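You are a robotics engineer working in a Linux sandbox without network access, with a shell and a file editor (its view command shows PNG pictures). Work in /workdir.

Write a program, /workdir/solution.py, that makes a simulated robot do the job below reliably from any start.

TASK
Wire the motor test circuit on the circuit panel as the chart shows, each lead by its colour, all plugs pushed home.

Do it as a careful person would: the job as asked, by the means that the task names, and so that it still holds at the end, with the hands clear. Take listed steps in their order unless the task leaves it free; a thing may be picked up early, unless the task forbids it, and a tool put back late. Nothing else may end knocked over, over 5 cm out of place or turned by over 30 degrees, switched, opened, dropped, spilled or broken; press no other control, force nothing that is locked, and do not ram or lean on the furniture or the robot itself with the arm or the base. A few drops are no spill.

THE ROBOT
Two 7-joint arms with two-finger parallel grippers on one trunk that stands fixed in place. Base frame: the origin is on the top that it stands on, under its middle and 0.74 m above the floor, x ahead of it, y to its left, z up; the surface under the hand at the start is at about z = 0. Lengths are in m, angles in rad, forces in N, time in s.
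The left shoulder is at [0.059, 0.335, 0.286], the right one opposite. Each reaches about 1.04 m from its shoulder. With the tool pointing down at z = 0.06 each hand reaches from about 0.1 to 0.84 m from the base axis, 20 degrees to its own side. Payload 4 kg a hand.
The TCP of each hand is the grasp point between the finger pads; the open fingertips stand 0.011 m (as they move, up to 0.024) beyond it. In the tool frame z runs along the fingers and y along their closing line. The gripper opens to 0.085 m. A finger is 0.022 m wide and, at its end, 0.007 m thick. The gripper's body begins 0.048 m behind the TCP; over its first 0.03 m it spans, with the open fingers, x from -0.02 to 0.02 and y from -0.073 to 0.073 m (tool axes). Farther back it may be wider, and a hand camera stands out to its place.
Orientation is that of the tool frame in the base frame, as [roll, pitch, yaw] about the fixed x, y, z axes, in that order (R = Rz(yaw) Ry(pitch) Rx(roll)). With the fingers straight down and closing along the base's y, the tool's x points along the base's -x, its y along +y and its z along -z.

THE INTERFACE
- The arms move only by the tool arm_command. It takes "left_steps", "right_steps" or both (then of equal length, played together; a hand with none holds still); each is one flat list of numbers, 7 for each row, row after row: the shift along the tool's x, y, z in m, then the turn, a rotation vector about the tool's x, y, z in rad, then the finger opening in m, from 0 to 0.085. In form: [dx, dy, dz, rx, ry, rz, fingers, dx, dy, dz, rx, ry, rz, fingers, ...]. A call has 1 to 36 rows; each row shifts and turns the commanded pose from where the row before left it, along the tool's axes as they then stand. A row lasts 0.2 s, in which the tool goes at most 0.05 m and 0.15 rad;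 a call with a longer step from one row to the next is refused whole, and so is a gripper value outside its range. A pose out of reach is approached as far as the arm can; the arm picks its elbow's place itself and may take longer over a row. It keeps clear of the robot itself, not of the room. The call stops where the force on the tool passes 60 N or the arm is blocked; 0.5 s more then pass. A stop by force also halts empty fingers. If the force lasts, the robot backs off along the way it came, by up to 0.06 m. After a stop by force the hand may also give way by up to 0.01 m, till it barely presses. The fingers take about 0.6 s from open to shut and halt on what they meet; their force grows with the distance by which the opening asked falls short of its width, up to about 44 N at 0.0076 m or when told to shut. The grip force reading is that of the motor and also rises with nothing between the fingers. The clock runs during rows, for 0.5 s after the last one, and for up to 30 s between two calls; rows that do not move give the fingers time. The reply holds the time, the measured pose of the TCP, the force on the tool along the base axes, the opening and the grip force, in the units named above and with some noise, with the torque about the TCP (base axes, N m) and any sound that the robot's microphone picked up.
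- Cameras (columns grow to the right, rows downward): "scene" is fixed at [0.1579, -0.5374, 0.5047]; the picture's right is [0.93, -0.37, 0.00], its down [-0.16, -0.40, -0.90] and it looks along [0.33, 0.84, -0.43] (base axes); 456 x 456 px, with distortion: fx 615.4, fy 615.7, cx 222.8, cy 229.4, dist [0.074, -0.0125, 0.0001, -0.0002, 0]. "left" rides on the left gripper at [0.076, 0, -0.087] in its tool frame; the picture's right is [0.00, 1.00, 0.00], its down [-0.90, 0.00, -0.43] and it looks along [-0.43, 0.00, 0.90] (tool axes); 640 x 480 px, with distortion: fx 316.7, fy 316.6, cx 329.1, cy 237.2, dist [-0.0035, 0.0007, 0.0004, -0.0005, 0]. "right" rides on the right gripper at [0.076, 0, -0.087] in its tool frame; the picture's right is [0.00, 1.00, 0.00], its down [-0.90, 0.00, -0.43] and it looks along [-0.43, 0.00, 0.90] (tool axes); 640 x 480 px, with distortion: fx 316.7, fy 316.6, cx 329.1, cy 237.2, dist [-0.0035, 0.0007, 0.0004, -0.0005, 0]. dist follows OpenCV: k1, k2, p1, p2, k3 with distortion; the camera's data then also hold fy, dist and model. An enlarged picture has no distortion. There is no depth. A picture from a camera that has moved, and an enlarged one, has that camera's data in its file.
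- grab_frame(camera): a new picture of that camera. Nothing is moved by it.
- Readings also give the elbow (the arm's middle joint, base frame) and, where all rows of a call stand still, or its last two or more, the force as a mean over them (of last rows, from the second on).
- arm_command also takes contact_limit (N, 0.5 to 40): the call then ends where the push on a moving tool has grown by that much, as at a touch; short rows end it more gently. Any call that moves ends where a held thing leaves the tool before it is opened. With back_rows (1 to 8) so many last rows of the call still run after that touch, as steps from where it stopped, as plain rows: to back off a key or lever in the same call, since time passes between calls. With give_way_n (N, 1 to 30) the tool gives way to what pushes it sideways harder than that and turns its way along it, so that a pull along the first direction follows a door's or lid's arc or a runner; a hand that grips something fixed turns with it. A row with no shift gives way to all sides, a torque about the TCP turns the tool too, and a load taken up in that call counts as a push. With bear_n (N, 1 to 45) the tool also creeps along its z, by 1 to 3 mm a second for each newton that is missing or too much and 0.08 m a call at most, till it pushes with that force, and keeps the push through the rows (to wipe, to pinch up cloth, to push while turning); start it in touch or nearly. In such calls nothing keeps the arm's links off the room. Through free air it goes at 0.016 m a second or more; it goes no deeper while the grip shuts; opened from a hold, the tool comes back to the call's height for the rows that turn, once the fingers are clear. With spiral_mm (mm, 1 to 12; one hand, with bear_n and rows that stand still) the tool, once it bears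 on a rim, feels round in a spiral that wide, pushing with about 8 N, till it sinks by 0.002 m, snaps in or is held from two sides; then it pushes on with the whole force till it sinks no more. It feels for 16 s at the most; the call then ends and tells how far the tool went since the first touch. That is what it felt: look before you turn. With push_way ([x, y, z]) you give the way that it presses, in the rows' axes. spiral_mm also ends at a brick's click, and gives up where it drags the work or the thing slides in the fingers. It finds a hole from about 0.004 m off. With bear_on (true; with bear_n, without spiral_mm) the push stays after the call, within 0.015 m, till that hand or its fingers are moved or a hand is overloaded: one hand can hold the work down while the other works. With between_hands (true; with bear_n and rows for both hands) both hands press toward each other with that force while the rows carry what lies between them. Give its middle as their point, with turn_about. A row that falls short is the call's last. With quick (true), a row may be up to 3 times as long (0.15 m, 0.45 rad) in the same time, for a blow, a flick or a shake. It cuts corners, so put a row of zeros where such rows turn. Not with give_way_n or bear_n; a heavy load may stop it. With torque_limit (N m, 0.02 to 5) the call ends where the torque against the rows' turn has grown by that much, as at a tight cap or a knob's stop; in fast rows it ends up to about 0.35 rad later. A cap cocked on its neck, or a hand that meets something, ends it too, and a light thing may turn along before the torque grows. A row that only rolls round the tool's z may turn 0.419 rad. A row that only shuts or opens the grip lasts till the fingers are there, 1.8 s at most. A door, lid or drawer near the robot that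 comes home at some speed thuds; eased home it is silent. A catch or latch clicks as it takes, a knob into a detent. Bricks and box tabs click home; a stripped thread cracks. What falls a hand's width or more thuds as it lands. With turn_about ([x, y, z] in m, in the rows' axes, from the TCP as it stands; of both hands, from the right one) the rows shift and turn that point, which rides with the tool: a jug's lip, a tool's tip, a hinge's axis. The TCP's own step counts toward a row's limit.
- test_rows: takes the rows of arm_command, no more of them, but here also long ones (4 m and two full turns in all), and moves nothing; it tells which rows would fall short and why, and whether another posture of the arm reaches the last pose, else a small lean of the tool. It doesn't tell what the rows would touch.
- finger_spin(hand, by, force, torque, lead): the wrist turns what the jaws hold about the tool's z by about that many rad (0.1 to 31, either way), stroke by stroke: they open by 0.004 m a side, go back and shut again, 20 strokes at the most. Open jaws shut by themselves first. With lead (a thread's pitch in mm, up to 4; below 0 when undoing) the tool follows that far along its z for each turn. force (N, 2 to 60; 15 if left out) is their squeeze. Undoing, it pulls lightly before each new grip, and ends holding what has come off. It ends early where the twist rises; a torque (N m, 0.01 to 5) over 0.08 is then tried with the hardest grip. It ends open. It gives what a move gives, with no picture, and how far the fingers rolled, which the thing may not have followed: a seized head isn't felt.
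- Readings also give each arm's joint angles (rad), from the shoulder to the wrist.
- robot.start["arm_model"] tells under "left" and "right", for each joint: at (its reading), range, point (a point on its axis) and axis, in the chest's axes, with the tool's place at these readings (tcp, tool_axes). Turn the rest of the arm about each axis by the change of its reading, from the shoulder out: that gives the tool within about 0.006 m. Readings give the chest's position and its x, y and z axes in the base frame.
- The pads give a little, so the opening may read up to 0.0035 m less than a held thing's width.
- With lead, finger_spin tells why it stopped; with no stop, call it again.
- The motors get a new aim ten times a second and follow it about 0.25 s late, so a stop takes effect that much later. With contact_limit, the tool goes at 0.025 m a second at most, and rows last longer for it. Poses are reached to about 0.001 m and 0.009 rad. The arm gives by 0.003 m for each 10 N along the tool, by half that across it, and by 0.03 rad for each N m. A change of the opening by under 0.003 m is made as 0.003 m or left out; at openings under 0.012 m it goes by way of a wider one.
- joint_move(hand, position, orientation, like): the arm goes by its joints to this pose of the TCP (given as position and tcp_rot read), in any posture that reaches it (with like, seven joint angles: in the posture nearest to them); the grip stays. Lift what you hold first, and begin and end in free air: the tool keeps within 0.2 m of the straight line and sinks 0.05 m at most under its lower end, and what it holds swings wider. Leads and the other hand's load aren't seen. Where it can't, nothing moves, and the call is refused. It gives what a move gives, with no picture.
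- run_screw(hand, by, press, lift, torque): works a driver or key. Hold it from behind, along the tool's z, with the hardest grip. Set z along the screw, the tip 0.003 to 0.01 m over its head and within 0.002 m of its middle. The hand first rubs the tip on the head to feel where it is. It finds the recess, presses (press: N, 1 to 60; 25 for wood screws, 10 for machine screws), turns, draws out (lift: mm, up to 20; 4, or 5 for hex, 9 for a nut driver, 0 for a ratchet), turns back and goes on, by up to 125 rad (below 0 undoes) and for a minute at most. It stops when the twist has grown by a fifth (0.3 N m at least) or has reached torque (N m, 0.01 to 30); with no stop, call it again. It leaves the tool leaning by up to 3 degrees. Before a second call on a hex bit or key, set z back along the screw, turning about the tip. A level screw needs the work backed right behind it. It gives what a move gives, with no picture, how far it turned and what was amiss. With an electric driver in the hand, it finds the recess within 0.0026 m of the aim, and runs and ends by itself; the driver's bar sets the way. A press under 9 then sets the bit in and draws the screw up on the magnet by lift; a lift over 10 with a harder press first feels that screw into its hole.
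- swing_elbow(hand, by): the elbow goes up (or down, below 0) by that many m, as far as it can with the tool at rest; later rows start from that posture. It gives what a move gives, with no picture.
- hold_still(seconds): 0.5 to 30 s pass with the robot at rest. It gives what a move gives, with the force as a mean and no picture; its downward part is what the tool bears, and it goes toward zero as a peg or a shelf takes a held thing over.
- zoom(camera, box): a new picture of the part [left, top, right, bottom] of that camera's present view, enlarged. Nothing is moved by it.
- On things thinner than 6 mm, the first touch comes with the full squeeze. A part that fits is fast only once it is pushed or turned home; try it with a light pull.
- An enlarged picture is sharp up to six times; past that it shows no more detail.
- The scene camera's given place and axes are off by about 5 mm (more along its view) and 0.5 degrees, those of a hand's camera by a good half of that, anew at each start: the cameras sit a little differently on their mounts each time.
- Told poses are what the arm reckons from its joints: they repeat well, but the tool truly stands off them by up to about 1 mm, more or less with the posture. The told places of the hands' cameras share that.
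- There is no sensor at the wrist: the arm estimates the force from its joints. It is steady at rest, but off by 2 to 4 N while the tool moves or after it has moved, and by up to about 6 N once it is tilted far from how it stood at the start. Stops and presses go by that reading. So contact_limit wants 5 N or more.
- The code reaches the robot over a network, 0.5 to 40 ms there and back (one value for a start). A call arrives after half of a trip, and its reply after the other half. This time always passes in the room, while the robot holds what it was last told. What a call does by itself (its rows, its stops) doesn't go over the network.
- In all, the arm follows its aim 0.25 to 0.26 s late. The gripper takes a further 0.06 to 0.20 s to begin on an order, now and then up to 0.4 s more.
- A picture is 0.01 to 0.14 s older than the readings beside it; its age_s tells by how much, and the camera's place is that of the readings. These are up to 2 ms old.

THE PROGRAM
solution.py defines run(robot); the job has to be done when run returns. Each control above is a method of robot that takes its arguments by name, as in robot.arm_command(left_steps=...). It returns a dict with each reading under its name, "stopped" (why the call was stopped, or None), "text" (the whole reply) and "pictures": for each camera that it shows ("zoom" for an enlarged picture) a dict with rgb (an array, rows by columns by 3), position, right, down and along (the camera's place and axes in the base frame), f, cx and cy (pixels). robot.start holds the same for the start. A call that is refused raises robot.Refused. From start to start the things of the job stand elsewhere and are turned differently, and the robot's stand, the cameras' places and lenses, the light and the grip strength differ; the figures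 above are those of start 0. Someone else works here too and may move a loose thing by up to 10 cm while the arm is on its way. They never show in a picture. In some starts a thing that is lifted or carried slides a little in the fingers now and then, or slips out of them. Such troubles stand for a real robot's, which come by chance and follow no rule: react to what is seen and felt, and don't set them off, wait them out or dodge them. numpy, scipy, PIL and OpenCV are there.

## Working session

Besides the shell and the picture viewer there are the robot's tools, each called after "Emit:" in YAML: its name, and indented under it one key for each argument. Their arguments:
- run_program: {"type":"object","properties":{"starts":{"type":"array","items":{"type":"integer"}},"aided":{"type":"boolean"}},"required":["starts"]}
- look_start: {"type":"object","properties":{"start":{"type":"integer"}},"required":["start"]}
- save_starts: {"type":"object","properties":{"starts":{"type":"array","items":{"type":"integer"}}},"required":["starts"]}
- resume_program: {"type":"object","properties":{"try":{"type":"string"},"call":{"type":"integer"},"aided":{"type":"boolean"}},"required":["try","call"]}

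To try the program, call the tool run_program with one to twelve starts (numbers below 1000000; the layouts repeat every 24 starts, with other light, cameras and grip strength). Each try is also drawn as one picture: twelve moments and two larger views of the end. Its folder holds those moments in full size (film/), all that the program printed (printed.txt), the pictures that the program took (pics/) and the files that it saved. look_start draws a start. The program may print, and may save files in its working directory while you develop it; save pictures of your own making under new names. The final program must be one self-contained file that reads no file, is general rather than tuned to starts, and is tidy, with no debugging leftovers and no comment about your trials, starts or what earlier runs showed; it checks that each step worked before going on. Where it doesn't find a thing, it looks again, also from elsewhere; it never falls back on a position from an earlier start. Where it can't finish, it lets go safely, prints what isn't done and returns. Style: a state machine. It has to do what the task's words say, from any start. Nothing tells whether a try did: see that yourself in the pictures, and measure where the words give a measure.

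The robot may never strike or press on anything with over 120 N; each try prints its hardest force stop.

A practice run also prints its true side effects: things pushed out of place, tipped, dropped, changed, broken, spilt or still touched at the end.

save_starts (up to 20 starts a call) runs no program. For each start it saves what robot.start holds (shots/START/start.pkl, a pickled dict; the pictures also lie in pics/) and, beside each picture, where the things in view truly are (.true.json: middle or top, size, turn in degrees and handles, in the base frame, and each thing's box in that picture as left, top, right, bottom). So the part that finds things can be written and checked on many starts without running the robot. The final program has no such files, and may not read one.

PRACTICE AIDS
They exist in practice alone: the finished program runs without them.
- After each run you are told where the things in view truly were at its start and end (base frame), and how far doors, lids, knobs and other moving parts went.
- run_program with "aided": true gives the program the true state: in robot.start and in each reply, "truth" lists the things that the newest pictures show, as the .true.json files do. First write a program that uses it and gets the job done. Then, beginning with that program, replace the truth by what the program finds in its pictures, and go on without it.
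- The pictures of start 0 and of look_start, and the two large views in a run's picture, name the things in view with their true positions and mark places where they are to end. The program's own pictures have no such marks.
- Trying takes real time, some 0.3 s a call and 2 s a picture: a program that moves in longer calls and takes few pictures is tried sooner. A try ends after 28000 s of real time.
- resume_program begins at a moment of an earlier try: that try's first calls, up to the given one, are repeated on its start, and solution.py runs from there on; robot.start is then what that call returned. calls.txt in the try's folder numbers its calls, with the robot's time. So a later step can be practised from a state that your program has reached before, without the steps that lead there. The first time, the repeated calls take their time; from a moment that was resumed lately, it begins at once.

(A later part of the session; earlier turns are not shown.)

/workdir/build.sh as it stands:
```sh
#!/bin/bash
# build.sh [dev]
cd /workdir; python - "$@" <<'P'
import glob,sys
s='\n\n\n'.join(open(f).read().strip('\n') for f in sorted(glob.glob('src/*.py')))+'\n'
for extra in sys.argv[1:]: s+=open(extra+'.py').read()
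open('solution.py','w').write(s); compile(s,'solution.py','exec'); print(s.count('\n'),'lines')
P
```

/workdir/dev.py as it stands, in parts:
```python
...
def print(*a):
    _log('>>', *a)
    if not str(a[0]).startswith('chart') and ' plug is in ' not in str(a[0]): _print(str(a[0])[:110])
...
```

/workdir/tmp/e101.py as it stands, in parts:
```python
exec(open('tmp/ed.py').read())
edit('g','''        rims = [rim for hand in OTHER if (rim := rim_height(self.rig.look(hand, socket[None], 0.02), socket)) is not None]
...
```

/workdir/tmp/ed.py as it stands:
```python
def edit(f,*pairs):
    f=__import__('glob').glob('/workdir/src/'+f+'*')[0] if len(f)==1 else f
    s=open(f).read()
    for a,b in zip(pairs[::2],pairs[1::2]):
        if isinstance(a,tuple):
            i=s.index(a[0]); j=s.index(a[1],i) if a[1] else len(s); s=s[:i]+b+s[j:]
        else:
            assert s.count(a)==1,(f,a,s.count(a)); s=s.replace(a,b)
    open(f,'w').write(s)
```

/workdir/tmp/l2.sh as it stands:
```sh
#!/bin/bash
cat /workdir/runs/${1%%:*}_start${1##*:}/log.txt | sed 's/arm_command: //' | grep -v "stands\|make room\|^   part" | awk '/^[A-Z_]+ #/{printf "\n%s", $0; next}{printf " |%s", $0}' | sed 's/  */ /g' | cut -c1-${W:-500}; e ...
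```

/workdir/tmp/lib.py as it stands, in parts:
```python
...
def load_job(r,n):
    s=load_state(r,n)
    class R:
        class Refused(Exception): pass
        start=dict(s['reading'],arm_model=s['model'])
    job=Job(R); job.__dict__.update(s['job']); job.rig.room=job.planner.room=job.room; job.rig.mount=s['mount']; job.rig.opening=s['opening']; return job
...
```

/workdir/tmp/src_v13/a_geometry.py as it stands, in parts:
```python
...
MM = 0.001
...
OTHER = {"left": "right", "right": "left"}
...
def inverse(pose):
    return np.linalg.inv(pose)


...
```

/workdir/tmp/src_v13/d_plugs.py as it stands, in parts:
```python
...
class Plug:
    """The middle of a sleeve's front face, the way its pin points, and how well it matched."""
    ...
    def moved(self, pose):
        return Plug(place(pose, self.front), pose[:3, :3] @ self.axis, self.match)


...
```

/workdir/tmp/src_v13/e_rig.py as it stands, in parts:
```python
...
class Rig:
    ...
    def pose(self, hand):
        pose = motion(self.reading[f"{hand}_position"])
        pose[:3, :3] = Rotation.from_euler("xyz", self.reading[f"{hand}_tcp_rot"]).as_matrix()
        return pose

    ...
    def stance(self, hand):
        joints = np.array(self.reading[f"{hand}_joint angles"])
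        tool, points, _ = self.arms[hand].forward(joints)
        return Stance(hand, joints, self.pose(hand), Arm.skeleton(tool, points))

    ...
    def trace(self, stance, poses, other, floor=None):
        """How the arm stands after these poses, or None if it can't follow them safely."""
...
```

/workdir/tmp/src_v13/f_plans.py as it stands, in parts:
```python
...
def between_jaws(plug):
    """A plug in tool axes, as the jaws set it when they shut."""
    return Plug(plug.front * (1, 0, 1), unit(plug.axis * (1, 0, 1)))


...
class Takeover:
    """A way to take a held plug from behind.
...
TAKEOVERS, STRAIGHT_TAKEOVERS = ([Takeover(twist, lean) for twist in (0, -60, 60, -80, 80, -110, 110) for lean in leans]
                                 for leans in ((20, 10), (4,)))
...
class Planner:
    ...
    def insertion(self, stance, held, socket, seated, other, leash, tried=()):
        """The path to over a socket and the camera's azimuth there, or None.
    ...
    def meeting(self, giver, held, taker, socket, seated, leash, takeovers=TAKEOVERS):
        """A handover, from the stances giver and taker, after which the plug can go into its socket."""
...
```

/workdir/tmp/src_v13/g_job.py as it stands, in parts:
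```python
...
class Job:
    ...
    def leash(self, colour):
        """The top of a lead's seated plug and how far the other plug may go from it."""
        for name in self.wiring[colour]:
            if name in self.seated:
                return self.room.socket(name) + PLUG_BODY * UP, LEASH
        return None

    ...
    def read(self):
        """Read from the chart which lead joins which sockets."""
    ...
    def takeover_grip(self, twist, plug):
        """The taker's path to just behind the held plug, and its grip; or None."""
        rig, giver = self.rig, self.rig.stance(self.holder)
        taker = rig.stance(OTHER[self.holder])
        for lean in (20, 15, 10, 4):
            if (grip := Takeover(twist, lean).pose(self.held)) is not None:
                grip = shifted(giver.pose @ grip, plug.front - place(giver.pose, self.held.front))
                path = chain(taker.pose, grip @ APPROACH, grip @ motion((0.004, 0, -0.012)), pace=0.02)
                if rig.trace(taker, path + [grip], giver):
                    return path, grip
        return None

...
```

```bash
cd /workdir && cat src/b_arm.py
```

```text
# ---------------------------------------------------------------- the robot's body and the room

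CAMERA = frame((0.0756, 0, -0.0865), (-0.4304, 0, 0.9026), np.array([0.0, 1.0, 0.0]))
FINGER_BOXES = 4


def gripper_boxes(opening):
    """The gripper in tool axes; the first boxes are the fingers."""
    half, spread = opening / 2 / MM, 0.13 * (opening / MM - 11)
    boxes = [((-x, min(side * (half + inner), side * (half + outer)), back),
              (x, max(side * (half + inner), side * (half + outer)), front))
             for x, inner, outer, back, front in
             ((11, 0, 7, -13.5, 24), (8, 7, 14, -13.5, 18), (14, 0, 30, -35, -13.5))
             for side in (-1, 1)]
    boxes += [((-17, -53 - spread, -50), (17, 53 + spread, -35)),
              ((-17, -63 - spread, -75), (17, 63 + spread, -50)),
              ((-20, -43, -100), (20, 43, -48)), ((-38, -38, -170), (38, 38, -100)),
              ((-53, -17, -118), (-30, 17, -82)), ((61, -14, -114), (97, 14, -82)),
              ((30, -45, -163), (76, 45, -133))]
    return np.array(boxes) * MM


NARROW = 0.021
HAND_BOXES = gripper_boxes(NARROW)
FINGER_POINTS = box_points(HAND_BOXES[:FINGER_BOXES], 0.011)
HAND_POINTS = box_points(HAND_BOXES[FINGER_BOXES:], 0.045)
# How far each of these points has to stay from the table and the panel.
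MARGINS = np.r_[np.full(len(FINGER_POINTS), 0.0005), np.where(HAND_POINTS[:, 2] > -0.02, 0.002, 0.008)]
# The arm's thickness at the points of its skeleton; the elbow and the wrist stand out.
LINK_RADII = MM * np.array([50, 47, 47, 47, 47, 47, 55, 75, 55, 47, 47, 47, 50, 62, 50, 42, 42, 42])
ELBOW = 7
KNOTS = [0, ELBOW, 13, 17]
SKELETON = np.column_stack([np.interp(np.arange(18), KNOTS, knot) for knot in np.eye(4)])


class Arm:
    """The kinematics of one arm."""

    def __init__(self, model, chest):
        self.at = np.array(model["at"])
        self.low, self.high = np.array(model["range"]).T
        self.points = place(chest, model["point"])
        self.axes = unit(np.array(model["axis"]) @ chest[:3, :3].T)
        x, _, z = np.array(model["tool_axes"])
        self.tool = chest @ frame(model["tcp"], z, x)
        self.skew = np.cross(self.axes[:, None], -np.eye(3))
        self.skew_twice = self.skew @ self.skew

    def forward(self, joints):
        """The tool's pose, and a point on each joint's axis and that axis."""
        change = (joints - self.at)[:, None, None]
        links = np.tile(np.eye(4), (8, 1, 1))
        links[1:, :3, :3] += np.sin(change) * self.skew + (1 - np.cos(change)) * self.skew_twice
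        links[1:, :3, 3] = self.points - (links[1:, :3, :3] @ self.points[..., None])[..., 0]
        for index in range(2, 8):
            links[index] = links[index - 1] @ links[index]
        turns = links[:7, :3, :3]
        points = (turns @ self.points[..., None])[..., 0] + links[:7, :3, 3]
        return links[7] @ self.tool, points, (turns @ self.axes[..., None])[..., 0]

    @staticmethod
    def jacobian(tool, points, axes):
        arms = tool[:3, 3] - points
        sway = axes[:, [1, 2, 0]] * arms[:, [2, 0, 1]] - axes[:, [2, 0, 1]] * arms[:, [1, 2, 0]]
        return np.hstack([sway, axes]).T

    def follow(self, joints, poses, strict=True):
        """The last joint angles and the skeletons along these poses; None if the arm can't.

        Unless strict, only the last pose has to be reached.
        """
        skeletons = []
        tool, points, axes = self.forward(joints)
        margin = min(0.07, (joints - self.low).min() - 0.01, (self.high - joints).min() - 0.01)
        for pose in poses:
            before = joints
            for _ in range(2 + (pose is poses[-1])):
                error = np.concatenate([pose[:3, 3] - tool[:3, 3],
                                        cv2.Rodrigues(pose[:3, :3] @ tool[:3, :3].T)[0].ravel()])
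                jacobian = self.jacobian(tool, points, axes)
                joints = joints + jacobian.T @ np.linalg.solve(jacobian @ jacobian.T + 1e-5 * np.eye(6), error)
                tool, points, axes = self.forward(joints)
            if (strict or pose is poses[-1]) and (
                    np.linalg.norm(pose[:3, 3] - tool[:3, 3]) > MM or joints[3] < 0.3
                    or strict and np.abs(joints - before).max() > 0.6
                    or (joints < self.low + margin).any() or (joints > self.high - margin).any()):
                return None
            skeletons.append(self.skeleton(tool, points))
        return joints, np.array(skeletons)

    def swing(self, joints):
        """The skeletons while the elbow goes up as far as it can with the tool at rest."""
        rest, skeletons = self.forward(joints)[0], []
        for _ in range(40):
            tool, points, axes = self.forward(joints)
            idle = np.linalg.svd(self.jacobian(tool, points, axes))[2][-1]
            rise = np.cross(axes[:3], points[3] - points[:3])[:, 2] @ idle[:3]
            if abs(rise) < 0.012 or not (followed := self.follow(joints + 0.08 * np.sign(rise) * idle, [rest])):
                break
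            joints = followed[0]
            if (joints < self.low + 0.1).any() or (joints > self.high - 0.1).any():
                break
            skeletons.append(followed[1][0])
        return np.array(skeletons)

    def unrolled(self, pose):
        """The joint angles that hold the tool at a pose with no link rolled round, or None."""
        wrist = pose[:3, 3] - 0.31 * pose[:3, 2]
        seed = np.array([np.radians(azimuth(wrist - self.points[1])), 0.3, 0, 1.8, 0, 1, 0])
        followed = self.follow(seed, sweep(self.forward(seed)[0], pose), strict=False)
        return followed[0] if followed and self.roll(followed[0]) < 0.9 else None

    @staticmethod
    def is_flipped(joints):
        """Whether the forearm is rolled round so far that the wrist has little range left."""
        return abs(joints[4]) > (1.6 if joints[5] < 0.1 else 2.45)

    @classmethod
    def roll(cls, joints):
        """How far the upper arm is rolled round or laid back, or the forearm flipped; over 1 it hampers the arm."""
        return max(abs(joints[2]), -1.5 * joints[1], 2 * cls.is_flipped(joints))

    @staticmethod
    def strain(joints):
        """How far these joint angles are from a posture that leaves the arm free to go anywhere."""
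        return np.abs(joints - (0, 0.2, 0, 2, 0, 1.1, 0)) @ np.array([0, 2, 1, 0.3, 0.4, 0.6, 0])

    @staticmethod
    def skeleton(tool, points):
        """Points along the links, from the shoulder to the gripper's flange."""
        return SKELETON @ np.array([points[1], points[3], points[5], tool[:3, 3] - 0.15 * tool[:3, 2]])

    def within_reach(self, poses):
        wrists = poses[..., :3, 3] - 0.31 * poses[..., :3, 2]
        return np.abs(np.linalg.norm(wrists - self.points[1], axis=-1) - 0.488) < 0.232


@dataclass
class Stance:
    """How an arm stands."""
    hand: str
    joints: np.ndarray
    pose: np.ndarray
    skeleton: np.ndarray

    def screens(self):
        """The arm's links as boxes that hide things from a camera."""
        knots = self.skeleton[KNOTS]
        return [(frame(a, b - a, UP), np.array([[[-0.045, -0.045, 0], [0.045, 0.045, np.linalg.norm(b - a)]]]))
                for a, b in zip(knots, knots[1:])]


PANEL_BOX = np.array([[[*-PANEL_HALF, -0.1], [*PANEL_HALF, FACE]]])
# The parts on the panel as middle, half size and height; three boxes stand for the round motor.
PART_BOXES = np.array([[(x - a, y - b, 0), (x + a, y + b, FACE + height)] for x, y, a, b, height in MM * np.array(
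    [(-86, 68, 31, 17, 15), (0, 68, 16, 10, 10), (86, 68, 9, 9, 16), (-86, -24, 13, 13, 8.5), (0, -24, 27, 18, 6),
     (86, -24, 17, 9, 11.5), (86, -24, 9, 17, 11.5), (86, -24, 13.5, 13.5, 11.5)])])
CHART_FACE = motion(turn=(CHART_SLOPE, 0, 0))
PANEL_FACE = motion(FACE * UP)


@dataclass
class Room:
    """What is known of the things that the robot has to keep clear of."""
    panel: np.ndarray = None
    chart: np.ndarray = None
    labels: list = None
    walls: dict = field(default_factory=dict)

    def socket(self, name):
        return place(self.panel, SOCKETS[name])

    def screens(self):
        """The panel and the chart as boxes that hide things from a camera."""
        boxes = ((self.panel, np.eye(4), PANEL_BOX - 0.002 * UP),
                 (self.chart, CHART_FACE, np.array([[[-0.21, 0, -0.01], [0.21, CHART_LENGTH, -0.002]]])))
        return [(pose @ face, box) for pose, face, box in boxes if pose is not None]

    def wall_distance(self, name, points):
        normal, offset = self.walls[name]
        return offset - points @ normal

    def ground_distance(self, points):
        """Distance to the table and the panel."""
        distance = points[..., 2]
        if self.panel is not None and distance.min() < 0.14:
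            local = place(inverse(self.panel), points)
            distance = np.minimum(distance, box_distance(local, PANEL_BOX))
            distance = np.minimum(distance, box_distance(local, PART_BOXES) - 0.0015)
        return distance

    def chart_distance(self, points):
        local = place(inverse(self.chart @ CHART_FACE), points)
        above = points[..., 2] - CHART_LENGTH * np.sin(CHART_SLOPE)
        return np.max([local[..., 2], np.abs(local[..., 0]) - CHART_WIDTH / 2, above], axis=0)

    def side_distance(self, points):
        """Distance to the robot's mast, the chart, the walls and the shelf on the back wall."""
        distances = [segment_distance(points, np.zeros(3), np.array([-0.13, 0, 1.0])) - 0.06]
        distances += [self.wall_distance(name, points) for name in self.walls]
        if self.chart is not None:
            distances.append(self.chart_distance(points))
        if len(self.walls) == 2:
            beyond = np.array([self.wall_distance("back", points) - 0.33, 0.655 - points[..., 2],
                               0.54 - self.wall_distance("left", points)])
            distances.append(np.linalg.norm(np.maximum(beyond, 0), axis=0) + np.minimum(beyond.max(0), 0))
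        return np.min(distances, axis=0)
```

```bash
cd /workdir && export OMP_NUM_THREADS=1 OPENBLAS_NUM_THREADS=1; python - <<'P'
exec(open('tmp/ed.py').read())
edit('g','''        """The taker's path to just behind the held plug, and its grip; or None."""
        rig, giver = self.rig, self.rig.stance(self.holder)
''','''        """The taker's path to just behind the held plug, and a grip with which it reaches the socket; or None."""
        rig, errand, giver = self.rig, self.errand, self.rig.stance(self.holder)
''','''                if rig.trace(taker, path + [grip], giver):
                    return path, grip
''','''                taking, held = rig.trace(taker, path + [grip], giver), between_jaws(plug.moved(inverse(grip)))
                if taking and self.planner.insertion(taking, held, errand.socket, self.standing, None,
                                                     self.leash(errand.colour)):
                    return path, grip
''')
P
python - <<'P'
exec(open('/workdir/tmp/lib.py').read())
import time
j=load_job('057:394',379); rig=j.rig; P=j.planner
hand=j.holder; st=rig.stance(hand); other=rig.stance(OTHER[hand]); e=j.errand
for ang in (4,10,15,17,18,20,22,25,30):
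    held=Plug(j.held.front, np.array([np.sin(np.radians(ang)),0,np.cos(np.radians(ang))]))
    t=time.time(); r=P.insertion(st,held,e.socket,j.standing,None,j.leash(e.colour)); print(ang, r and r[1], round(time.time()-t,2))
P
W=330 tmp/l2.sh 057:394 | tail -12
```

```text
4 None 0.01
10 None 0.01
15 None 0.03
17 29.286915769296197 0.02
18 14.286915769296199 0.02
20 -0.7130842307038018 0.01
22 -0.7130842307038018 0.02
25 59.2869157692962 0.06
30 104.2869157692962 0.06
RECOVER #514 t=953 | panel? [ 237.6 -118. ] -90.6 | panel [ 237.8 -118.3] -90.7
LAY_DOWN #517 t=957
WATCH #523 t=976 | panel? [ 237.8 -118.3] -90.7 | green MOTOR - [0.276 0.069 0.006] az 141 el 0 m 0.56 ('left', -1, 0, 0, 0, 0.007) True {'g': 1}
APPROACH #529 t=985 | [0.276 0.069 0.006] az 140 el 0 m 0.51 err [ 0. -0.5 -0.5] tilt 0/90
PICK #532 t=996 | w 10.8
HAND_OVER #536 t=1005 | meet [0.368 0.151 0.182] (-60, 20) | held [ 4.2 20.4] ang -90 moved [-0. 0.8] 0 m 0.63 w 10.8 err [ 0. -1.1 -0.1] tilt 25/65
INSERT #546 t=1022 | wind 131 | panel [ 237.2 -117.5] -90.8 | held [ 4.1 34.3] ang 17 moved [-0. -1.2] 2 m 0.64 w 10.8 err [-0.4 -0.8 1.8] tilt 88/1 | wind 163 | panel [ 237.4 -117.8] -90.7 | no view left | no view left | held [ 2.9 36.2] ang 17 moved [-1.2 1.9] 0 m 0.67 w 10.8 err [-0.9 -1.7 -0.2] tilt 90/3 | #562 stopped in ro
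LET_STAND #576 t=1069 |>> green plug is in MOTOR -
WATCH #579 t=1075 | green MOTOR - [0.276 0.069 0.006] az 140 el 0 m 0.51 ('left', -1, 0, 0, 0, 0.007) True {'g': 1}
INSPECT #579 t=1075 | panel [ 238.5 -117.2] -90.7 | rim - | rim -0.1 | rim 0.3 | rim 0.4 | rim 0.2 | rim - | rim - | panel [ 237.7 -117.6] -90.7 | rim - | rim 0.1 | rim -0.2 | rim - | rim 0.2 | rim 0.3 | rim - | panel [ 236.4 -116.4] -90.6 | rim 0.4 | rim 0.5 | rim - | rim 0.5 | panel [ 238.5 -115.7] -90.7 | rim -
WATCH #617 t=1132 | green MOTOR - [0.276 0.069 0.006] az 140 el 0 m 0.51 ('left', -1, 0, 0, 0, 0.007) True {'g': 1} |>> done: all plugs are home
```

```bash
cd /workdir && export OMP_NUM_THREADS=1 OPENBLAS_NUM_THREADS=1; python - <<'P'
exec(open('/workdir/tmp/lib.py').read())
import time
for n,hv in ((368,(-5,22.6,78)),(400,(-4.6,20.9,78)),(435,(-4.9,22.2,79)),(468,(-5.3,22.8,79))):
    j=load_job('057:394',n); rig=j.rig; P=j.planner; e=j.errand
    g=rig.stance('left'); t=rig.stance('right')
    print('held0',j.held.front,j.held.axis)
    m=P.meeting(g,j.held,t,e.socket,j.standing,j.leash(e.colour),TAKEOVERS+STRAIGHT_TAKEOVERS); print(m and m.takeover)
    held=Plug(np.array([hv[0],0,hv[1]])*MM,np.array([np.sin(np.radians(hv[2])),0,np.cos(np.radians(hv[2]))]))
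    print([ (l, Takeover(0,l).pose(held) is not None) for l in (25,20,19,18,17,15,10)])
    t0=time.time(); m=P.meeting(g,held,t,e.socket,j.standing,j.leash(e.colour),TAKEOVERS+STRAIGHT_TAKEOVERS); print(m and m.takeover, time.time()-t0)
P
```

```text
held0 [-0.004 -0.     0.021] [0.985 0.    0.174]
Takeover(twist=0, lean=20)
[(25, False), (20, False), (19, False), (18, True), (17, True), (15, True), (10, True)]
Takeover(twist=-60, lean=20) 0.9539945125579834
held0 [-0.004 -0.     0.02 ] [0.984 0.    0.18 ]
Takeover(twist=0, lean=20)
[(25, False), (20, False), (19, False), (18, True), (17, True), (15, True), (10, True)]
Takeover(twist=-60, lean=20) 0.5313241481781006
held0 [-0.004 -0.     0.021] [ 0.985 -0.     0.174]
Takeover(twist=0, lean=20)
[(25, False), (20, False), (19, True), (18, True), (17, True), (15, True), (10, True)]
Takeover(twist=-60, lean=20) 0.5403788089752197
held0 [-0.004  0.     0.022] [0.984 0.    0.179]
Takeover(twist=0, lean=20)
[(25, False), (20, False), (19, True), (18, True), (17, True), (15, True), (10, True)]
Takeover(twist=-60, lean=20) 0.36181163787841797
```

```bash
cd /workdir && python - <<'P'
exec(open('tmp/ed.py').read())
edit('g','for lean in (20, 15, 10, 4):','for lean in (20, 18, 15, 10, 4):')
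P
awk 'length>120' src/*.py; ./build.sh dev
```

```text
2904 lines
```

Emit:
run_program:
  starts: [418,442,412,413,419,423,428,429,431,420,421,424]
  aided: true

```text
start 418: the program ran to its end; ended at 1143 s after 633 calls; force stops 0; side effects: none; picture: runs/058_start418/film.png
truly, at the start (base frame, m): red patch lead middle [0.308, 0.304, 0.002]; red plug middle [0.207, 0.26, 0.006], turned -58.0 degrees; red plug middle [0.225, 0.231, 0.006], turned -58.0 degrees; yellow patch lead middle [0.532, 0.288, 0.002]; yellow plug middle [0.425, 0.258, 0.006], turned -66.0 degrees; yellow plug middle [0.44, 0.227, 0.006], turned -66.0 degrees; blue patch lead middle [0.399, 0.187, 0.002]; blue plug middle [0.307, 0.248, 0.006], turned -114.0 degrees; blue plug middle [0.293, 0.217, 0.006], turned -115.0 degrees; green patch lead middle [0.492, 0.083, 0.002]; green plug middle [0.396, 0.138, 0.006], turned -111.0 degrees; green plug middle [0.384, 0.106, 0.006], turned -111.0 degrees; wiring chart middle [0.55, -0.173, 0.133], turned -90.0 degrees; circuit panel middle [0.238, -0.117, 0.028], turned -91.0 degrees
truly, at the end (base frame, m): red patch lead middle [0.217, -0.061, 0.078]; red plug middle [0.269, -0.134, 0.05], turned 94.0 degrees; red plug middle [0.27, -0.014, 0.05], turned 82.0 degrees; yellow patch lead middle [0.214, -0.085, 0.063]; yellow plug middle [0.177, -0.099, 0.05], turned -12.0 degrees; yellow plug middle [0.269, -0.1, 0.05], turned 123.0 degrees; blue patch lead middle [0.189, -0.164, 0.067]; blue plug middle [0.176, -0.185, 0.05], turned 112.0 degrees; blue plug middle [0.177, -0.133, 0.05], turned 64.0 degrees; green patch lead middle [0.249, -0.162, 0.087]; green plug middle [0.176, -0.22, 0.05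], turned 48.0 degrees; green plug middle [0.27, -0.048, 0.05], turned -84.0 degrees; circuit panel middle [0.238, -0.117, 0.028], turned -91.0 degrees; teal t-shirt middle [0.283, -0.707, 0.044], its own corners (two of the hem, then the upper outer ends) [[0.274, -0.613, 0.004], [0.302, -0.717, 0.002], [0.154, -0.626, 0.012], [0.342, -0.638, 0.001]], the middle of its top edge [0.25, -0.817, 0.004], 12% lying open; calculator middle [0.57, -0.63, 0.01], turned -82.0 degrees; wiring chart middle [0.55, -0.173, 0.133], turned -90.0 degrees
done: all plugs are home
t=1143 calls=633

start 442: the program ran to its end; ended at 2367 s after 1184 calls; force stops 0; side effects: none; picture: runs/058_start442/film.png
truly, at the start (base frame, m): red patch lead middle [0.308, 0.304, 0.002]; red plug middle [0.207, 0.26, 0.006], turned -58.0 degrees; red plug middle [0.225, 0.231, 0.006], turned -58.0 degrees; yellow patch lead middle [0.532, 0.288, 0.002]; yellow plug middle [0.426, 0.258, 0.006], turned -66.0 degrees; yellow plug middle [0.44, 0.227, 0.006], turned -66.0 degrees; blue patch lead middle [0.399, 0.187, 0.002]; blue plug middle [0.307, 0.247, 0.006], turned -115.0 degrees; blue plug middle [0.293, 0.216, 0.006], turned -115.0 degrees; green patch lead middle [0.492, 0.083, 0.002]; green plug middle [0.396, 0.138, 0.006], turned -111.0 degrees; green plug middle [0.384, 0.106, 0.006], turned -111.0 degrees; wiring chart middle [0.549, -0.173, 0.133], turned -90.0 degrees; circuit panel middle [0.238, -0.117, 0.028], turned -91.0 degrees
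truly, at the end (base frame, m): red patch lead middle [0.395, 0.153, 0.034]; red plug middle [0.398, 0.173, 0.006], turned -128.0 degrees; red plug middle [0.359, 0.117, 0.05], turned -87.0 degrees; yellow patch lead middle [0.367, 0.124, 0.044]; yellow plug middle [0.423, 0.164, 0.008], turned 59.0 degrees; yellow plug middle [0.348, 0.032, 0.05], turned 47.0 degrees; blue patch lead middle [0.267, 0.005, 0.078]; blue plug middle [0.246, -0.041, 0.05], turned -34.0 degrees; blue plug middle [0.253, 0.01, 0.05], turned 71.0 degrees; green patch lead middle [0.305, 0.036, 0.087]; green plug middle [0.242, -0.075, 0.05], turned -111.0 degrees; green plug middle [0.355, 0.084, 0.05], turned -87.0 degrees; circuit panel middle [0.316, 0.019, 0.028], turned -97.0 degrees; wiring chart middle [0.549, -0.173, 0.133], turned -90.0 degrees
insert: the yellow plug did not go into SWITCH 1
approach: the yellow plug is not where it was seen
watch: no plug was found that a hand can take
unplug: the left hand did not arrive (stopped in row 16 (left hand): the force on the tool changed by as much 
lay_down: the hand met something on its way down
shove: two plugs lie together, with no room to part them
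shove: two plugs lie together, with no room to part them
approach: the yellow plug is not where it was seen
approach: the yellow plug is not where it was seen
shove: two plugs lie together, with no room to part them
approach: no grip was found for the plug
approach: no grip was found for the plug
approach: no grip was found for the plug
not done: yellow plug in METER +, putting the panel back in its place
t=2367 calls=1184

start 412: the program ran to its end; ended at 709 s after 409 calls; force stops 0; side effects: none; picture: runs/058_start412/film.png
truly, at the start (base frame, m): red patch lead middle [0.414, 0.403, 0.002]; red plug middle [0.31, 0.363, 0.006], turned -57.0 degrees; red plug middle [0.328, 0.334, 0.006], turned -57.0 degrees; yellow patch lead middle [0.528, 0.278, 0.002]; yellow plug middle [0.418, 0.267, 0.006], turned -75.0 degrees; yellow plug middle [0.427, 0.234, 0.006], turned -75.0 degrees; blue patch lead middle [0.362, 0.137, 0.002]; blue plug middle [0.256, 0.148, 0.006], turned -96.0 degrees; blue plug middle [0.252, 0.114, 0.006], turned -96.0 degrees; green patch lead middle [0.537, 0.064, 0.002]; green plug middle [0.445, 0.127, 0.006], turned -116.0 degrees; green plug middle [0.431, 0.096, 0.006], turned -116.0 degrees; circuit panel middle [0.274, -0.094, 0.028], turned -101.0 degrees; wiring chart middle [0.542, -0.226, 0.133], turned -94.0 degrees
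truly, at the end (base frame, m): red patch lead middle [0.301, -0.023, 0.079]; red plug middle [0.302, -0.116, 0.05], turned -79.0 degrees; red plug middle [0.324, 0.002, 0.05], turned -98.0 degrees; yellow patch lead middle [0.263, -0.13, 0.07]; yellow plug middle [0.218, -0.065, 0.05], turned 124.0 degrees; yellow plug middle [0.308, -0.083, 0.05], turned -115.0 degrees; blue patch lead middle [0.174, -0.108, 0.054]; blue plug middle [0.201, -0.149, 0.05], turned -53.0 degrees; blue plug middle [0.211, -0.099, 0.05], turned -175.0 degrees; green patch lead middle [0.283, -0.128, 0.116]; green plug middle [0.195, -0.183, 0.05], turned 153.0 degrees; green plug middle [0.318, -0.032, 0.05], turned -87.0 degrees; circuit panel middle [0.274, -0.094, 0.028], turned -101.0 degrees; teal t-shirt middle [0.282, -0.707, 0.044], its own corners (two of the hem, then the upper outer ends) [[0.274, -0.613, 0.004], [0.301, -0.717, 0.002], [0.153, -0.626, 0.012], [0.342, -0.638, 0.001]], the middle of its top edge [0.25, -0.818, 0.004], 12% lying open; wiring chart middle [0.542, -0.226, 0.133], turned -94.0 degrees; calculator middle [0.57, -0.63, 0.01], turned -82.0 degrees
done: all plugs are home
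t=709 calls=409

start 413: the program ran to its end; ended at 878 s after 522 calls; force stops 0; side effects: none; picture: runs/058_start413/film.png
truly, at the start (base frame, m): red patch lead middle [0.347, 0.249, 0.002]; red plug middle [0.262, 0.319, 0.006], turned -118.0 degrees; red plug middle [0.244, 0.291, 0.006], turned -121.0 degrees; yellow patch lead middle [0.321, 0.143, 0.002]; yellow plug middle [0.212, 0.157, 0.006], turned -88.0 degrees; yellow plug middle [0.212, 0.123, 0.006], turned -88.0 degrees; blue patch lead middle [0.381, 0.28, 0.004]; blue plug middle [0.282, 0.234, 0.006], turned -58.0 degrees; blue plug middle [0.301, 0.202, 0.006], turned -53.0 degrees; green patch lead middle [0.56, 0.101, 0.002]; green plug middle [0.449, 0.106, 0.006], turned -84.0 degrees; green plug middle [0.453, 0.072, 0.006], turned -84.0 degrees; circuit panel middle [0.25, -0.1, 0.028], turned -116.0 degrees; wiring chart middle [0.541, -0.268, 0.133], turned -92.0 degrees
truly, at the end (base frame, m): red patch lead middle [0.319, -0.108, 0.066]; red plug middle [0.27, -0.128, 0.05], turned -2.0 degrees; red plug middle [0.322, -0.02, 0.05], turned -104.0 degrees; yellow patch lead middle [0.221, -0.083, 0.079]; yellow plug middle [0.202, -0.058, 0.05], turned -31.0 degrees; yellow plug middle [0.285, -0.098, 0.05], turned -104.0 degrees; blue patch lead middle [0.192, -0.084, 0.063]; blue plug middle [0.165, -0.135, 0.05], turned -62.0 degrees; blue plug middle [0.187, -0.088, 0.05], turned 48.0 degrees; green patch lead middle [0.262, -0.128, 0.081]; green plug middle [0.15, -0.166, 0.05], turned -70.0 degrees; green plug middle [0.307, -0.051, 0.05], turned -69.0 degrees; circuit panel middle [0.25, -0.1, 0.028], turned -116.0 degrees
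insert: the blue plug did not go into MOTOR +
done: all plugs are home
t=878 calls=522

start 419: the program ran to its end; ended at 878 s after 466 calls; force stops 0; side effects: none; picture: runs/058_start419/film.png
truly, at the start (base frame, m): red patch lead middle [0.346, 0.35, 0.002]; red plug middle [0.237, 0.331, 0.006], turned -72.0 degrees; red plug middle [0.247, 0.299, 0.006], turned -72.0 degrees; yellow patch lead middle [0.467, 0.297, 0.002]; yellow plug middle [0.358, 0.276, 0.006], turned -70.0 degrees; yellow plug middle [0.369, 0.244, 0.006], turned -70.0 degrees; blue patch lead middle [0.357, 0.207, 0.002]; blue plug middle [0.248, 0.195, 0.006], turned -75.0 degrees; blue plug middle [0.256, 0.162, 0.006], turned -75.0 degrees; green patch lead middle [0.438, 0.13, 0.002]; green plug middle [0.328, 0.141, 0.006], turned -87.0 degrees; green plug middle [0.33, 0.107, 0.006], turned -87.0 degrees; circuit panel middle [0.225, -0.079, 0.028], turned -103.0 degrees; wiring chart middle [0.542, -0.206, 0.133], turned -91.0 degrees
truly, at the end (base frame, m): red patch lead middle [0.276, -0.077, 0.069]; red plug middle [0.252, -0.103, 0.05], turned 3.0 degrees; red plug middle [0.278, 0.014, 0.05], turned -98.0 degrees; yellow patch lead middle [0.184, -0.062, 0.075]; yellow plug middle [0.259, -0.07, 0.05], turned -123.0 degrees; yellow plug middle [0.17, -0.049, 0.05], turned 158.0 degrees; blue patch lead middle [0.109, -0.071, 0.092]; blue plug middle [0.162, -0.082, 0.05], turned 125.0 degrees; blue plug middle [0.15, -0.133, 0.05], turned 146.0 degrees; green patch lead middle [0.202, -0.088, 0.07]; green plug middle [0.143, -0.166, 0.05], turned -33.0 degrees; green plug middle [0.271, -0.019, 0.05], turned -92.0 degrees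; circuit panel middle [0.225, -0.079, 0.028], turned -103.0 degrees; teal t-shirt middle [0.282, -0.707, 0.044], its own corners (two of the hem, then the upper outer ends) [[0.274, -0.613, 0.004], [0.301, -0.717, 0.002], [0.153, -0.626, 0.012], [0.342, -0.638, 0.001]], the middle of its top edge [0.25, -0.818, 0.004], 12% lying open; calculator middle [0.57, -0.63, 0.01], turned -82.0 degrees
done: all plugs are home
t=878 calls=466

start 423: the program ran to its end; ended at 961 s after 586 calls; force stops 0; side effects: none; picture: runs/058_start423/film.png
truly, at the start (base frame, m): red patch lead middle [0.393, 0.597, 0.002]; red plug middle [0.285, 0.575, 0.006], turned -70.0 degrees; red plug middle [0.296, 0.543, 0.006], turned -70.0 degrees; yellow patch lead middle [0.362, 0.322, 0.002]; yellow plug middle [0.271, 0.385, 0.006], turned -116.0 degrees; yellow plug middle [0.256, 0.354, 0.006], turned -116.0 degrees; blue patch lead middle [0.579, 0.451, 0.002]; blue plug middle [0.469, 0.461, 0.006], turned -87.0 degrees; blue plug middle [0.471, 0.427, 0.006], turned -87.0 degrees; green patch lead middle [0.573, 0.359, 0.002]; green plug middle [0.462, 0.364, 0.006], turned -84.0 degrees; green plug middle [0.466, 0.33, 0.006], turned -84.0 degrees; circuit panel middle [0.304, 0.165, 0.028], turned -96.0 degrees; wiring chart middle [0.591, 0.087, 0.133], turned -86.0 degrees
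truly, at the end (base frame, m): red patch lead middle [0.341, 0.19, 0.069]; red plug middle [0.318, 0.153, 0.05], turned -54.0 degrees; red plug middle [0.317, 0.273, 0.05], turned -81.0 degrees; yellow patch lead middle [0.294, 0.21, 0.074]; yellow plug middle [0.318, 0.187, 0.05], turned -114.0 degrees; yellow plug middle [0.226, 0.186, 0.05], turned 52.0 degrees; blue patch lead middle [0.177, 0.141, 0.07]; blue plug middle [0.227, 0.1, 0.05], turned -80.0 degrees; blue plug middle [0.226, 0.151, 0.05], turned 45.0 degrees; green patch lead middle [0.298, 0.162, 0.078]; green plug middle [0.228, 0.066, 0.05], turned 138.0 degrees; green plug middle [0.317, 0.239, 0.05], turned -69.0 degrees; circuit panel middle [0.287, 0.169, 0.028], turned -89.0 degrees; teal t-shirt middle [0.332, -0.457, 0.044], its own corners (two of the hem, then the upper outer ends) [[0.324, -0.363, 0.004], [0.352, -0.468, 0.002], [0.204, -0.376, 0.012], [0.392, -0.388, 0.001]], the middle of its top edge [0.3, -0.568, 0.004], 12% lying open; calculator middle [0.62, -0.38, 0.01], turned -82.0 degrees; wiring chart middle [0.591, 0.087, 0.133], turned -86.0 degrees
hand_over: the hands cannot meet
lay_down: the hand met something on its way down
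lay_down: the hand met something on its way down
hand_over: the right hand missed the plug
lay_down: the hand met something on its way down
lay_down: the hand met something on its way down
insert: the red plug did not go into SWITCH 2
done: all plugs are home
t=961 calls=586

start 428: the program ran to its end; ended at 1008 s after 591 calls; force stops 0; side effects: none; picture: runs/058_start428/film.png
truly, at the start (base frame, m): red patch lead middle [0.319, 0.422, 0.002]; red plug middle [0.228, 0.484, 0.006], turned -115.0 degrees; red plug middle [0.213, 0.454, 0.006], turned -116.0 degrees; yellow patch lead middle [0.505, 0.494, 0.002]; yellow plug middle [0.398, 0.52, 0.006], turned -95.0 degrees; yellow plug middle [0.395, 0.486, 0.006], turned -95.0 degrees; blue patch lead middle [0.413, 0.442, 0.003]; blue plug middle [0.307, 0.473, 0.006], turned -97.0 degrees; blue plug middle [0.303, 0.438, 0.006], turned -95.0 degrees; green patch lead middle [0.338, 0.341, 0.002]; green plug middle [0.233, 0.374, 0.006], turned -99.0 degrees; green plug middle [0.228, 0.34, 0.006], turned -99.0 degrees; wiring chart middle [0.551, 0.058, 0.133], turned -89.0 degrees; circuit panel middle [0.261, 0.147, 0.028], turned -91.0 degrees
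truly, at the end (base frame, m): red patch lead middle [0.304, 0.168, 0.069]; red plug middle [0.292, 0.129, 0.05], turned -65.0 degrees; red plug middle [0.293, 0.249, 0.05], turned -66.0 degrees; yellow patch lead middle [0.252, 0.217, 0.075]; yellow plug middle [0.292, 0.163, 0.05], turned -58.0 degrees; yellow plug middle [0.2, 0.164, 0.05], turned 53.0 degrees; blue patch lead middle [0.138, 0.121, 0.093]; blue plug middle [0.2, 0.13, 0.05], turned 50.0 degrees; blue plug middle [0.199, 0.078, 0.05], turned 121.0 degrees; green patch lead middle [0.251, 0.141, 0.075]; green plug middle [0.198, 0.044, 0.05], turned 13.0 degrees; green plug middle [0.293, 0.215, 0.05], turned 61.0 degrees; circuit panel middle [0.261, 0.147, 0.028], turned -91.0 degrees; wiring chart middle [0.551, 0.058, 0.133], turned -89.0 degrees
insert: the yellow plug did not go into SWITCH 1
insert: the green plug did not go into MOTOR -
done: all plugs are home
t=1008 calls=591

start 429: the program ran to its end; ended at 918 s after 512 calls; force stops 0; side effects: none; picture: runs/058_start429/film.png
truly, at the start (base frame, m): red patch lead middle [0.36, 0.598, 0.002]; red plug middle [0.25, 0.604, 0.006], turned -84.0 degrees; red plug middle [0.254, 0.57, 0.006], turned -84.0 degrees; yellow patch lead middle [0.522, 0.564, 0.002]; yellow plug middle [0.412, 0.554, 0.006], turned -76.0 degrees; yellow plug middle [0.421, 0.521, 0.006], turned -76.0 degrees; blue patch lead middle [0.318, 0.365, 0.002]; blue plug middle [0.216, 0.409, 0.006], turned -104.0 degrees; blue plug middle [0.208, 0.376, 0.006], turned -104.0 degrees; green patch lead middle [0.462, 0.411, 0.002]; green plug middle [0.353, 0.429, 0.006], turned -91.0 degrees; green plug middle [0.352, 0.395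, 0.006], turned -91.0 degrees; wiring chart middle [0.541, 0.14, 0.133], turned -93.0 degrees; circuit panel middle [0.256, 0.156, 0.028], turned -99.0 degrees
truly, at the end (base frame, m): red patch lead middle [0.337, 0.194, 0.065]; red plug middle [0.284, 0.134, 0.05], turned -130.0 degrees; red plug middle [0.302, 0.253, 0.05], turned -59.0 degrees; yellow patch lead middle [0.271, 0.221, 0.078]; yellow plug middle [0.198, 0.182, 0.05], turned 129.0 degrees; yellow plug middle [0.289, 0.168, 0.05], turned -60.0 degrees; blue patch lead middle [0.148, 0.145, 0.054]; blue plug middle [0.185, 0.097, 0.05], turned 69.0 degrees; blue plug middle [0.193, 0.148, 0.05], turned 122.0 degrees; green patch lead middle [0.237, 0.111, 0.072]; green plug middle [0.18, 0.063, 0.05], turned -102.0 degrees; green plug middle [0.297, 0.219, 0.05], turned -115.0 degrees; circuit panel middle [0.256, 0.156, 0.028], turned -99.0 degrees; wiring chart middle [0.541, 0.14, 0.133], turned -93.0 degrees
done: all plugs are home
t=918 calls=512

start 431: the program ran to its end; ended at 831 s after 450 calls; force stops 0; side effects: none; picture: runs/058_start431/film.png
truly, at the start (base frame, m): red patch lead middle [0.403, 0.39, 0.002]; red plug middle [0.3, 0.349, 0.006], turned -60.0 degrees; red plug middle [0.317, 0.32, 0.006], turned -60.0 degrees; yellow patch lead middle [0.436, 0.255, 0.002]; yellow plug middle [0.326, 0.263, 0.006], turned -86.0 degrees; yellow plug middle [0.328, 0.229, 0.006], turned -85.0 degrees; blue patch lead middle [0.33, 0.199, 0.002]; blue plug middle [0.219, 0.192, 0.006], turned -78.0 degrees; blue plug middle [0.226, 0.159, 0.006], turned -78.0 degrees; green patch lead middle [0.469, 0.097, 0.002]; green plug middle [0.361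, 0.122, 0.006], turned -95.0 degrees; green plug middle [0.359, 0.088, 0.006], turned -95.0 degrees; wiring chart middle [0.547, -0.183, 0.133], turned -91.0 degrees; circuit panel middle [0.261, -0.098, 0.028], turned -88.0 degrees
truly, at the end (base frame, m): red patch lead middle [0.327, -0.035, 0.074]; red plug middle [0.292, -0.114, 0.05], turned -78.0 degrees; red plug middle [0.289, 0.006, 0.05], turned -86.0 degrees; yellow patch lead middle [0.249, -0.137, 0.07]; yellow plug middle [0.2, -0.083, 0.05], turned 122.0 degrees; yellow plug middle [0.292, -0.08, 0.05], turned -110.0 degrees; blue patch lead middle [0.172, -0.118, 0.062]; blue plug middle [0.202, -0.169, 0.05], turned -84.0 degrees; blue plug middle [0.2, -0.117, 0.05], turned -156.0 degrees; green patch lead middle [0.222, -0.102, 0.115]; green plug middle [0.203, -0.203, 0.05], turned -9.0 degrees; green plug middle [0.29, -0.028, 0.05], turned -48.0 degrees; circuit panel middle [0.261, -0.098, 0.028], turned -88.0 degrees; teal t-shirt middle [0.283, -0.707, 0.044], its own corners (two of the hem, then the upper outer ends) [[0.274, -0.613, 0.004], [0.302, -0.717, 0.002], [0.154, -0.626, 0.012], [0.342, -0.638, 0.001]], the middle of its top edge [0.25, -0.817, 0.004], 12% lying open; wiring chart middle [0.547, -0.183, 0.133], turned -91.0 degrees; calculator middle [0.57, -0.63, 0.01], turned -82.0 degrees
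hand_over: the hands cannot meet
done: all plugs are home
t=831 calls=450

start 420: the program ran to its end; ended at 770 s after 460 calls; force stops 0; side effects: none; picture: runs/058_start420/film.png
truly, at the start (base frame, m): red patch lead middle [0.402, 0.628, 0.002]; red plug middle [0.299, 0.589, 0.006], turned -60.0 degrees; red plug middle [0.315, 0.559, 0.006], turned -60.0 degrees; yellow patch lead middle [0.374, 0.531, 0.002]; yellow plug middle [0.265, 0.513, 0.006], turned -72.0 degrees; yellow plug middle [0.275, 0.481, 0.006], turned -72.0 degrees; blue patch lead middle [0.391, 0.34, 0.002]; blue plug middle [0.29, 0.384, 0.006], turned -105.0 degrees; blue plug middle [0.281, 0.351, 0.006], turned -105.0 degrees; green patch lead middle [0.599, 0.312, 0.002]; green plug middle [0.49, 0.334, 0.006], turned -93.0 degrees; green plug middle [0.489, 0.3, 0.006], turned -93.0 degrees; circuit panel middle [0.292, 0.161, 0.028], turned -71.0 degrees; wiring chart middle [0.598, 0.003, 0.133], turned -91.0 degrees
truly, at the end (base frame, m): red patch lead middle [0.322, 0.2, 0.075]; red plug middle [0.326, 0.153, 0.05], turned -74.0 degrees; red plug middle [0.286, 0.266, 0.05], turned -54.0 degrees; yellow patch lead middle [0.249, 0.226, 0.067]; yellow plug middle [0.228, 0.155, 0.05], turned -91.0 degrees; yellow plug middle [0.315, 0.185, 0.05], turned -22.0 degrees; blue patch lead middle [0.3, 0.084, 0.067]; blue plug middle [0.257, 0.074, 0.05], turned 97.0 degrees; blue plug middle [0.24, 0.122, 0.05], turned -63.0 degrees; green patch lead middle [0.273, 0.174, 0.096]; green plug middle [0.269, 0.042, 0.05], turned -78.0 degrees; green plug middle [0.297, 0.234, 0.05], turned -60.0 degrees; circuit panel middle [0.292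, 0.159, 0.028], turned -70.0 degrees; teal t-shirt middle [0.332, -0.457, 0.044], its own corners (two of the hem, then the upper outer ends) [[0.324, -0.363, 0.004], [0.352, -0.468, 0.002], [0.204, -0.376, 0.012], [0.392, -0.388, 0.001]], the middle of its top edge [0.3, -0.568, 0.004], 12% lying open; calculator middle [0.62, -0.38, 0.01], turned -82.0 degrees; wiring chart middle [0.598, 0.003, 0.133], turned -91.0 degrees
done: all plugs are home
t=770 calls=460

start 421: the program ran to its end; ended at 810 s after 509 calls; force stops 0; side effects: none; picture: runs/058_start421/film.png
truly, at the start (base frame, m): red patch lead middle [0.443, 0.606, 0.002]; red plug middle [0.344, 0.656, 0.006], turned -108.0 degrees; red plug middle [0.333, 0.624, 0.006], turned -108.0 degrees; yellow patch lead middle [0.364, 0.496, 0.002]; yellow plug middle [0.257, 0.508, 0.006], turned -86.0 degrees; yellow plug middle [0.259, 0.474, 0.006], turned -86.0 degrees; blue patch lead middle [0.551, 0.508, 0.002]; blue plug middle [0.442, 0.49, 0.006], turned -72.0 degrees; blue plug middle [0.453, 0.458, 0.006], turned -72.0 degrees; green patch lead middle [0.443, 0.428, 0.002]; green plug middle [0.335, 0.455, 0.006], turned -93.0 degrees; green plug middle [0.333, 0.422, 0.006], turned -93.0 degrees; wiring chart middle [0.55, 0.11, 0.133], turned -93.0 degrees; circuit panel middle [0.277, 0.194, 0.028], turned -70.0 degrees
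truly, at the end (base frame, m): red patch lead middle [0.306, 0.237, 0.072]; red plug middle [0.312, 0.188, 0.05], turned -74.0 degrees; red plug middle [0.271, 0.301, 0.05], turned -32.0 degrees; yellow patch lead middle [0.225, 0.226, 0.065]; yellow plug middle [0.213, 0.189, 0.05], turned 118.0 degrees; yellow plug middle [0.3, 0.22, 0.05], turned 76.0 degrees; blue patch lead middle [0.201, 0.097, 0.055]; blue plug middle [0.243, 0.108, 0.05], turned 135.0 degrees; blue plug middle [0.225, 0.157, 0.05], turned 67.0 degrees; green patch lead middle [0.238, 0.16, 0.083]; green plug middle [0.254, 0.076, 0.05], turned 34.0 degrees; green plug middle [0.282, 0.269, 0.05], turned 93.0 degrees; circuit panel middle [0.277, 0.194, 0.028], turned -70.0 degrees; teal t-shirt middle [0.282, -0.407, 0.044], its own corners (two of the hem, then the upper outer ends) [[0.274, -0.313, 0.004], [0.302, -0.417, 0.002], [0.154, -0.326, 0.012], [0.342, -0.338, 0.001]], the middle of its top edge [0.25, -0.518, 0.004], 12% lying open; wiring chart middle [0.55, 0.11, 0.133], turned -93.0 degrees; calculator middle [0.57, -0.33, 0.01], turned -82.0 degrees
insert: the yellow plug did not go into SWITCH 1
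done: all plugs are home
t=810 calls=509

start 424: the program ran to its end; ended at 1146 s after 648 calls; force stops 0; side effects: none; picture: runs/058_start424/film.png
truly, at the start (base frame, m): red patch lead middle [0.385, 0.592, 0.002]; red plug middle [0.291, 0.649, 0.006], turned -112.0 degrees; red plug middle [0.278, 0.617, 0.006], turned -112.0 degrees; yellow patch lead middle [0.334, 0.529, 0.002]; yellow plug middle [0.223, 0.521, 0.006], turned -77.0 degrees; yellow plug middle [0.231, 0.488, 0.006], turned -77.0 degrees; blue patch lead middle [0.334, 0.43, 0.002]; blue plug middle [0.227, 0.407, 0.006], turned -68.0 degrees; blue plug middle [0.239, 0.375, 0.006], turned -70.0 degrees; green patch lead middle [0.402, 0.41, 0.004]; green plug middle [0.297, 0.459, 0.006], turned -110.0 degrees; green plug middle [0.294, 0.414, 0.006], turned -106.0 degrees; wiring chart middle [0.545, 0.125, 0.133], turned -94.0 degrees; circuit panel middle [0.253, 0.178, 0.028], turned -76.0 degrees
truly, at the end (base frame, m): red patch lead middle [0.249, 0.22, 0.062]; red plug middle [0.258, 0.285, 0.05], turned -94.0 degrees; red plug middle [0.287, 0.169, 0.05], turned -50.0 degrees; yellow patch lead middle [0.236, 0.252, 0.067]; yellow plug middle [0.189, 0.18, 0.05], turned -71.0 degrees; yellow plug middle [0.279, 0.202, 0.05], turned -37.0 degrees; blue patch lead middle [0.19, 0.077, 0.062]; blue plug middle [0.197, 0.147, 0.05], turned 91.0 degrees; blue plug middle [0.21, 0.096, 0.05], turned -70.0 degrees; green patch lead middle [0.253, 0.146, 0.07]; green plug middle [0.218, 0.063, 0.05], turned -96.0 degrees; green plug middle [0.266, 0.252, 0.05], turned -77.0 degrees; circuit panel middle [0.252, 0.178, 0.028], turned -76.0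 degrees; wiring chart middle [0.545, 0.125, 0.133], turned -94.0 degrees
insert: the red plug did not go into BATTERY +
done: all plugs are home
t=1146 calls=648
```

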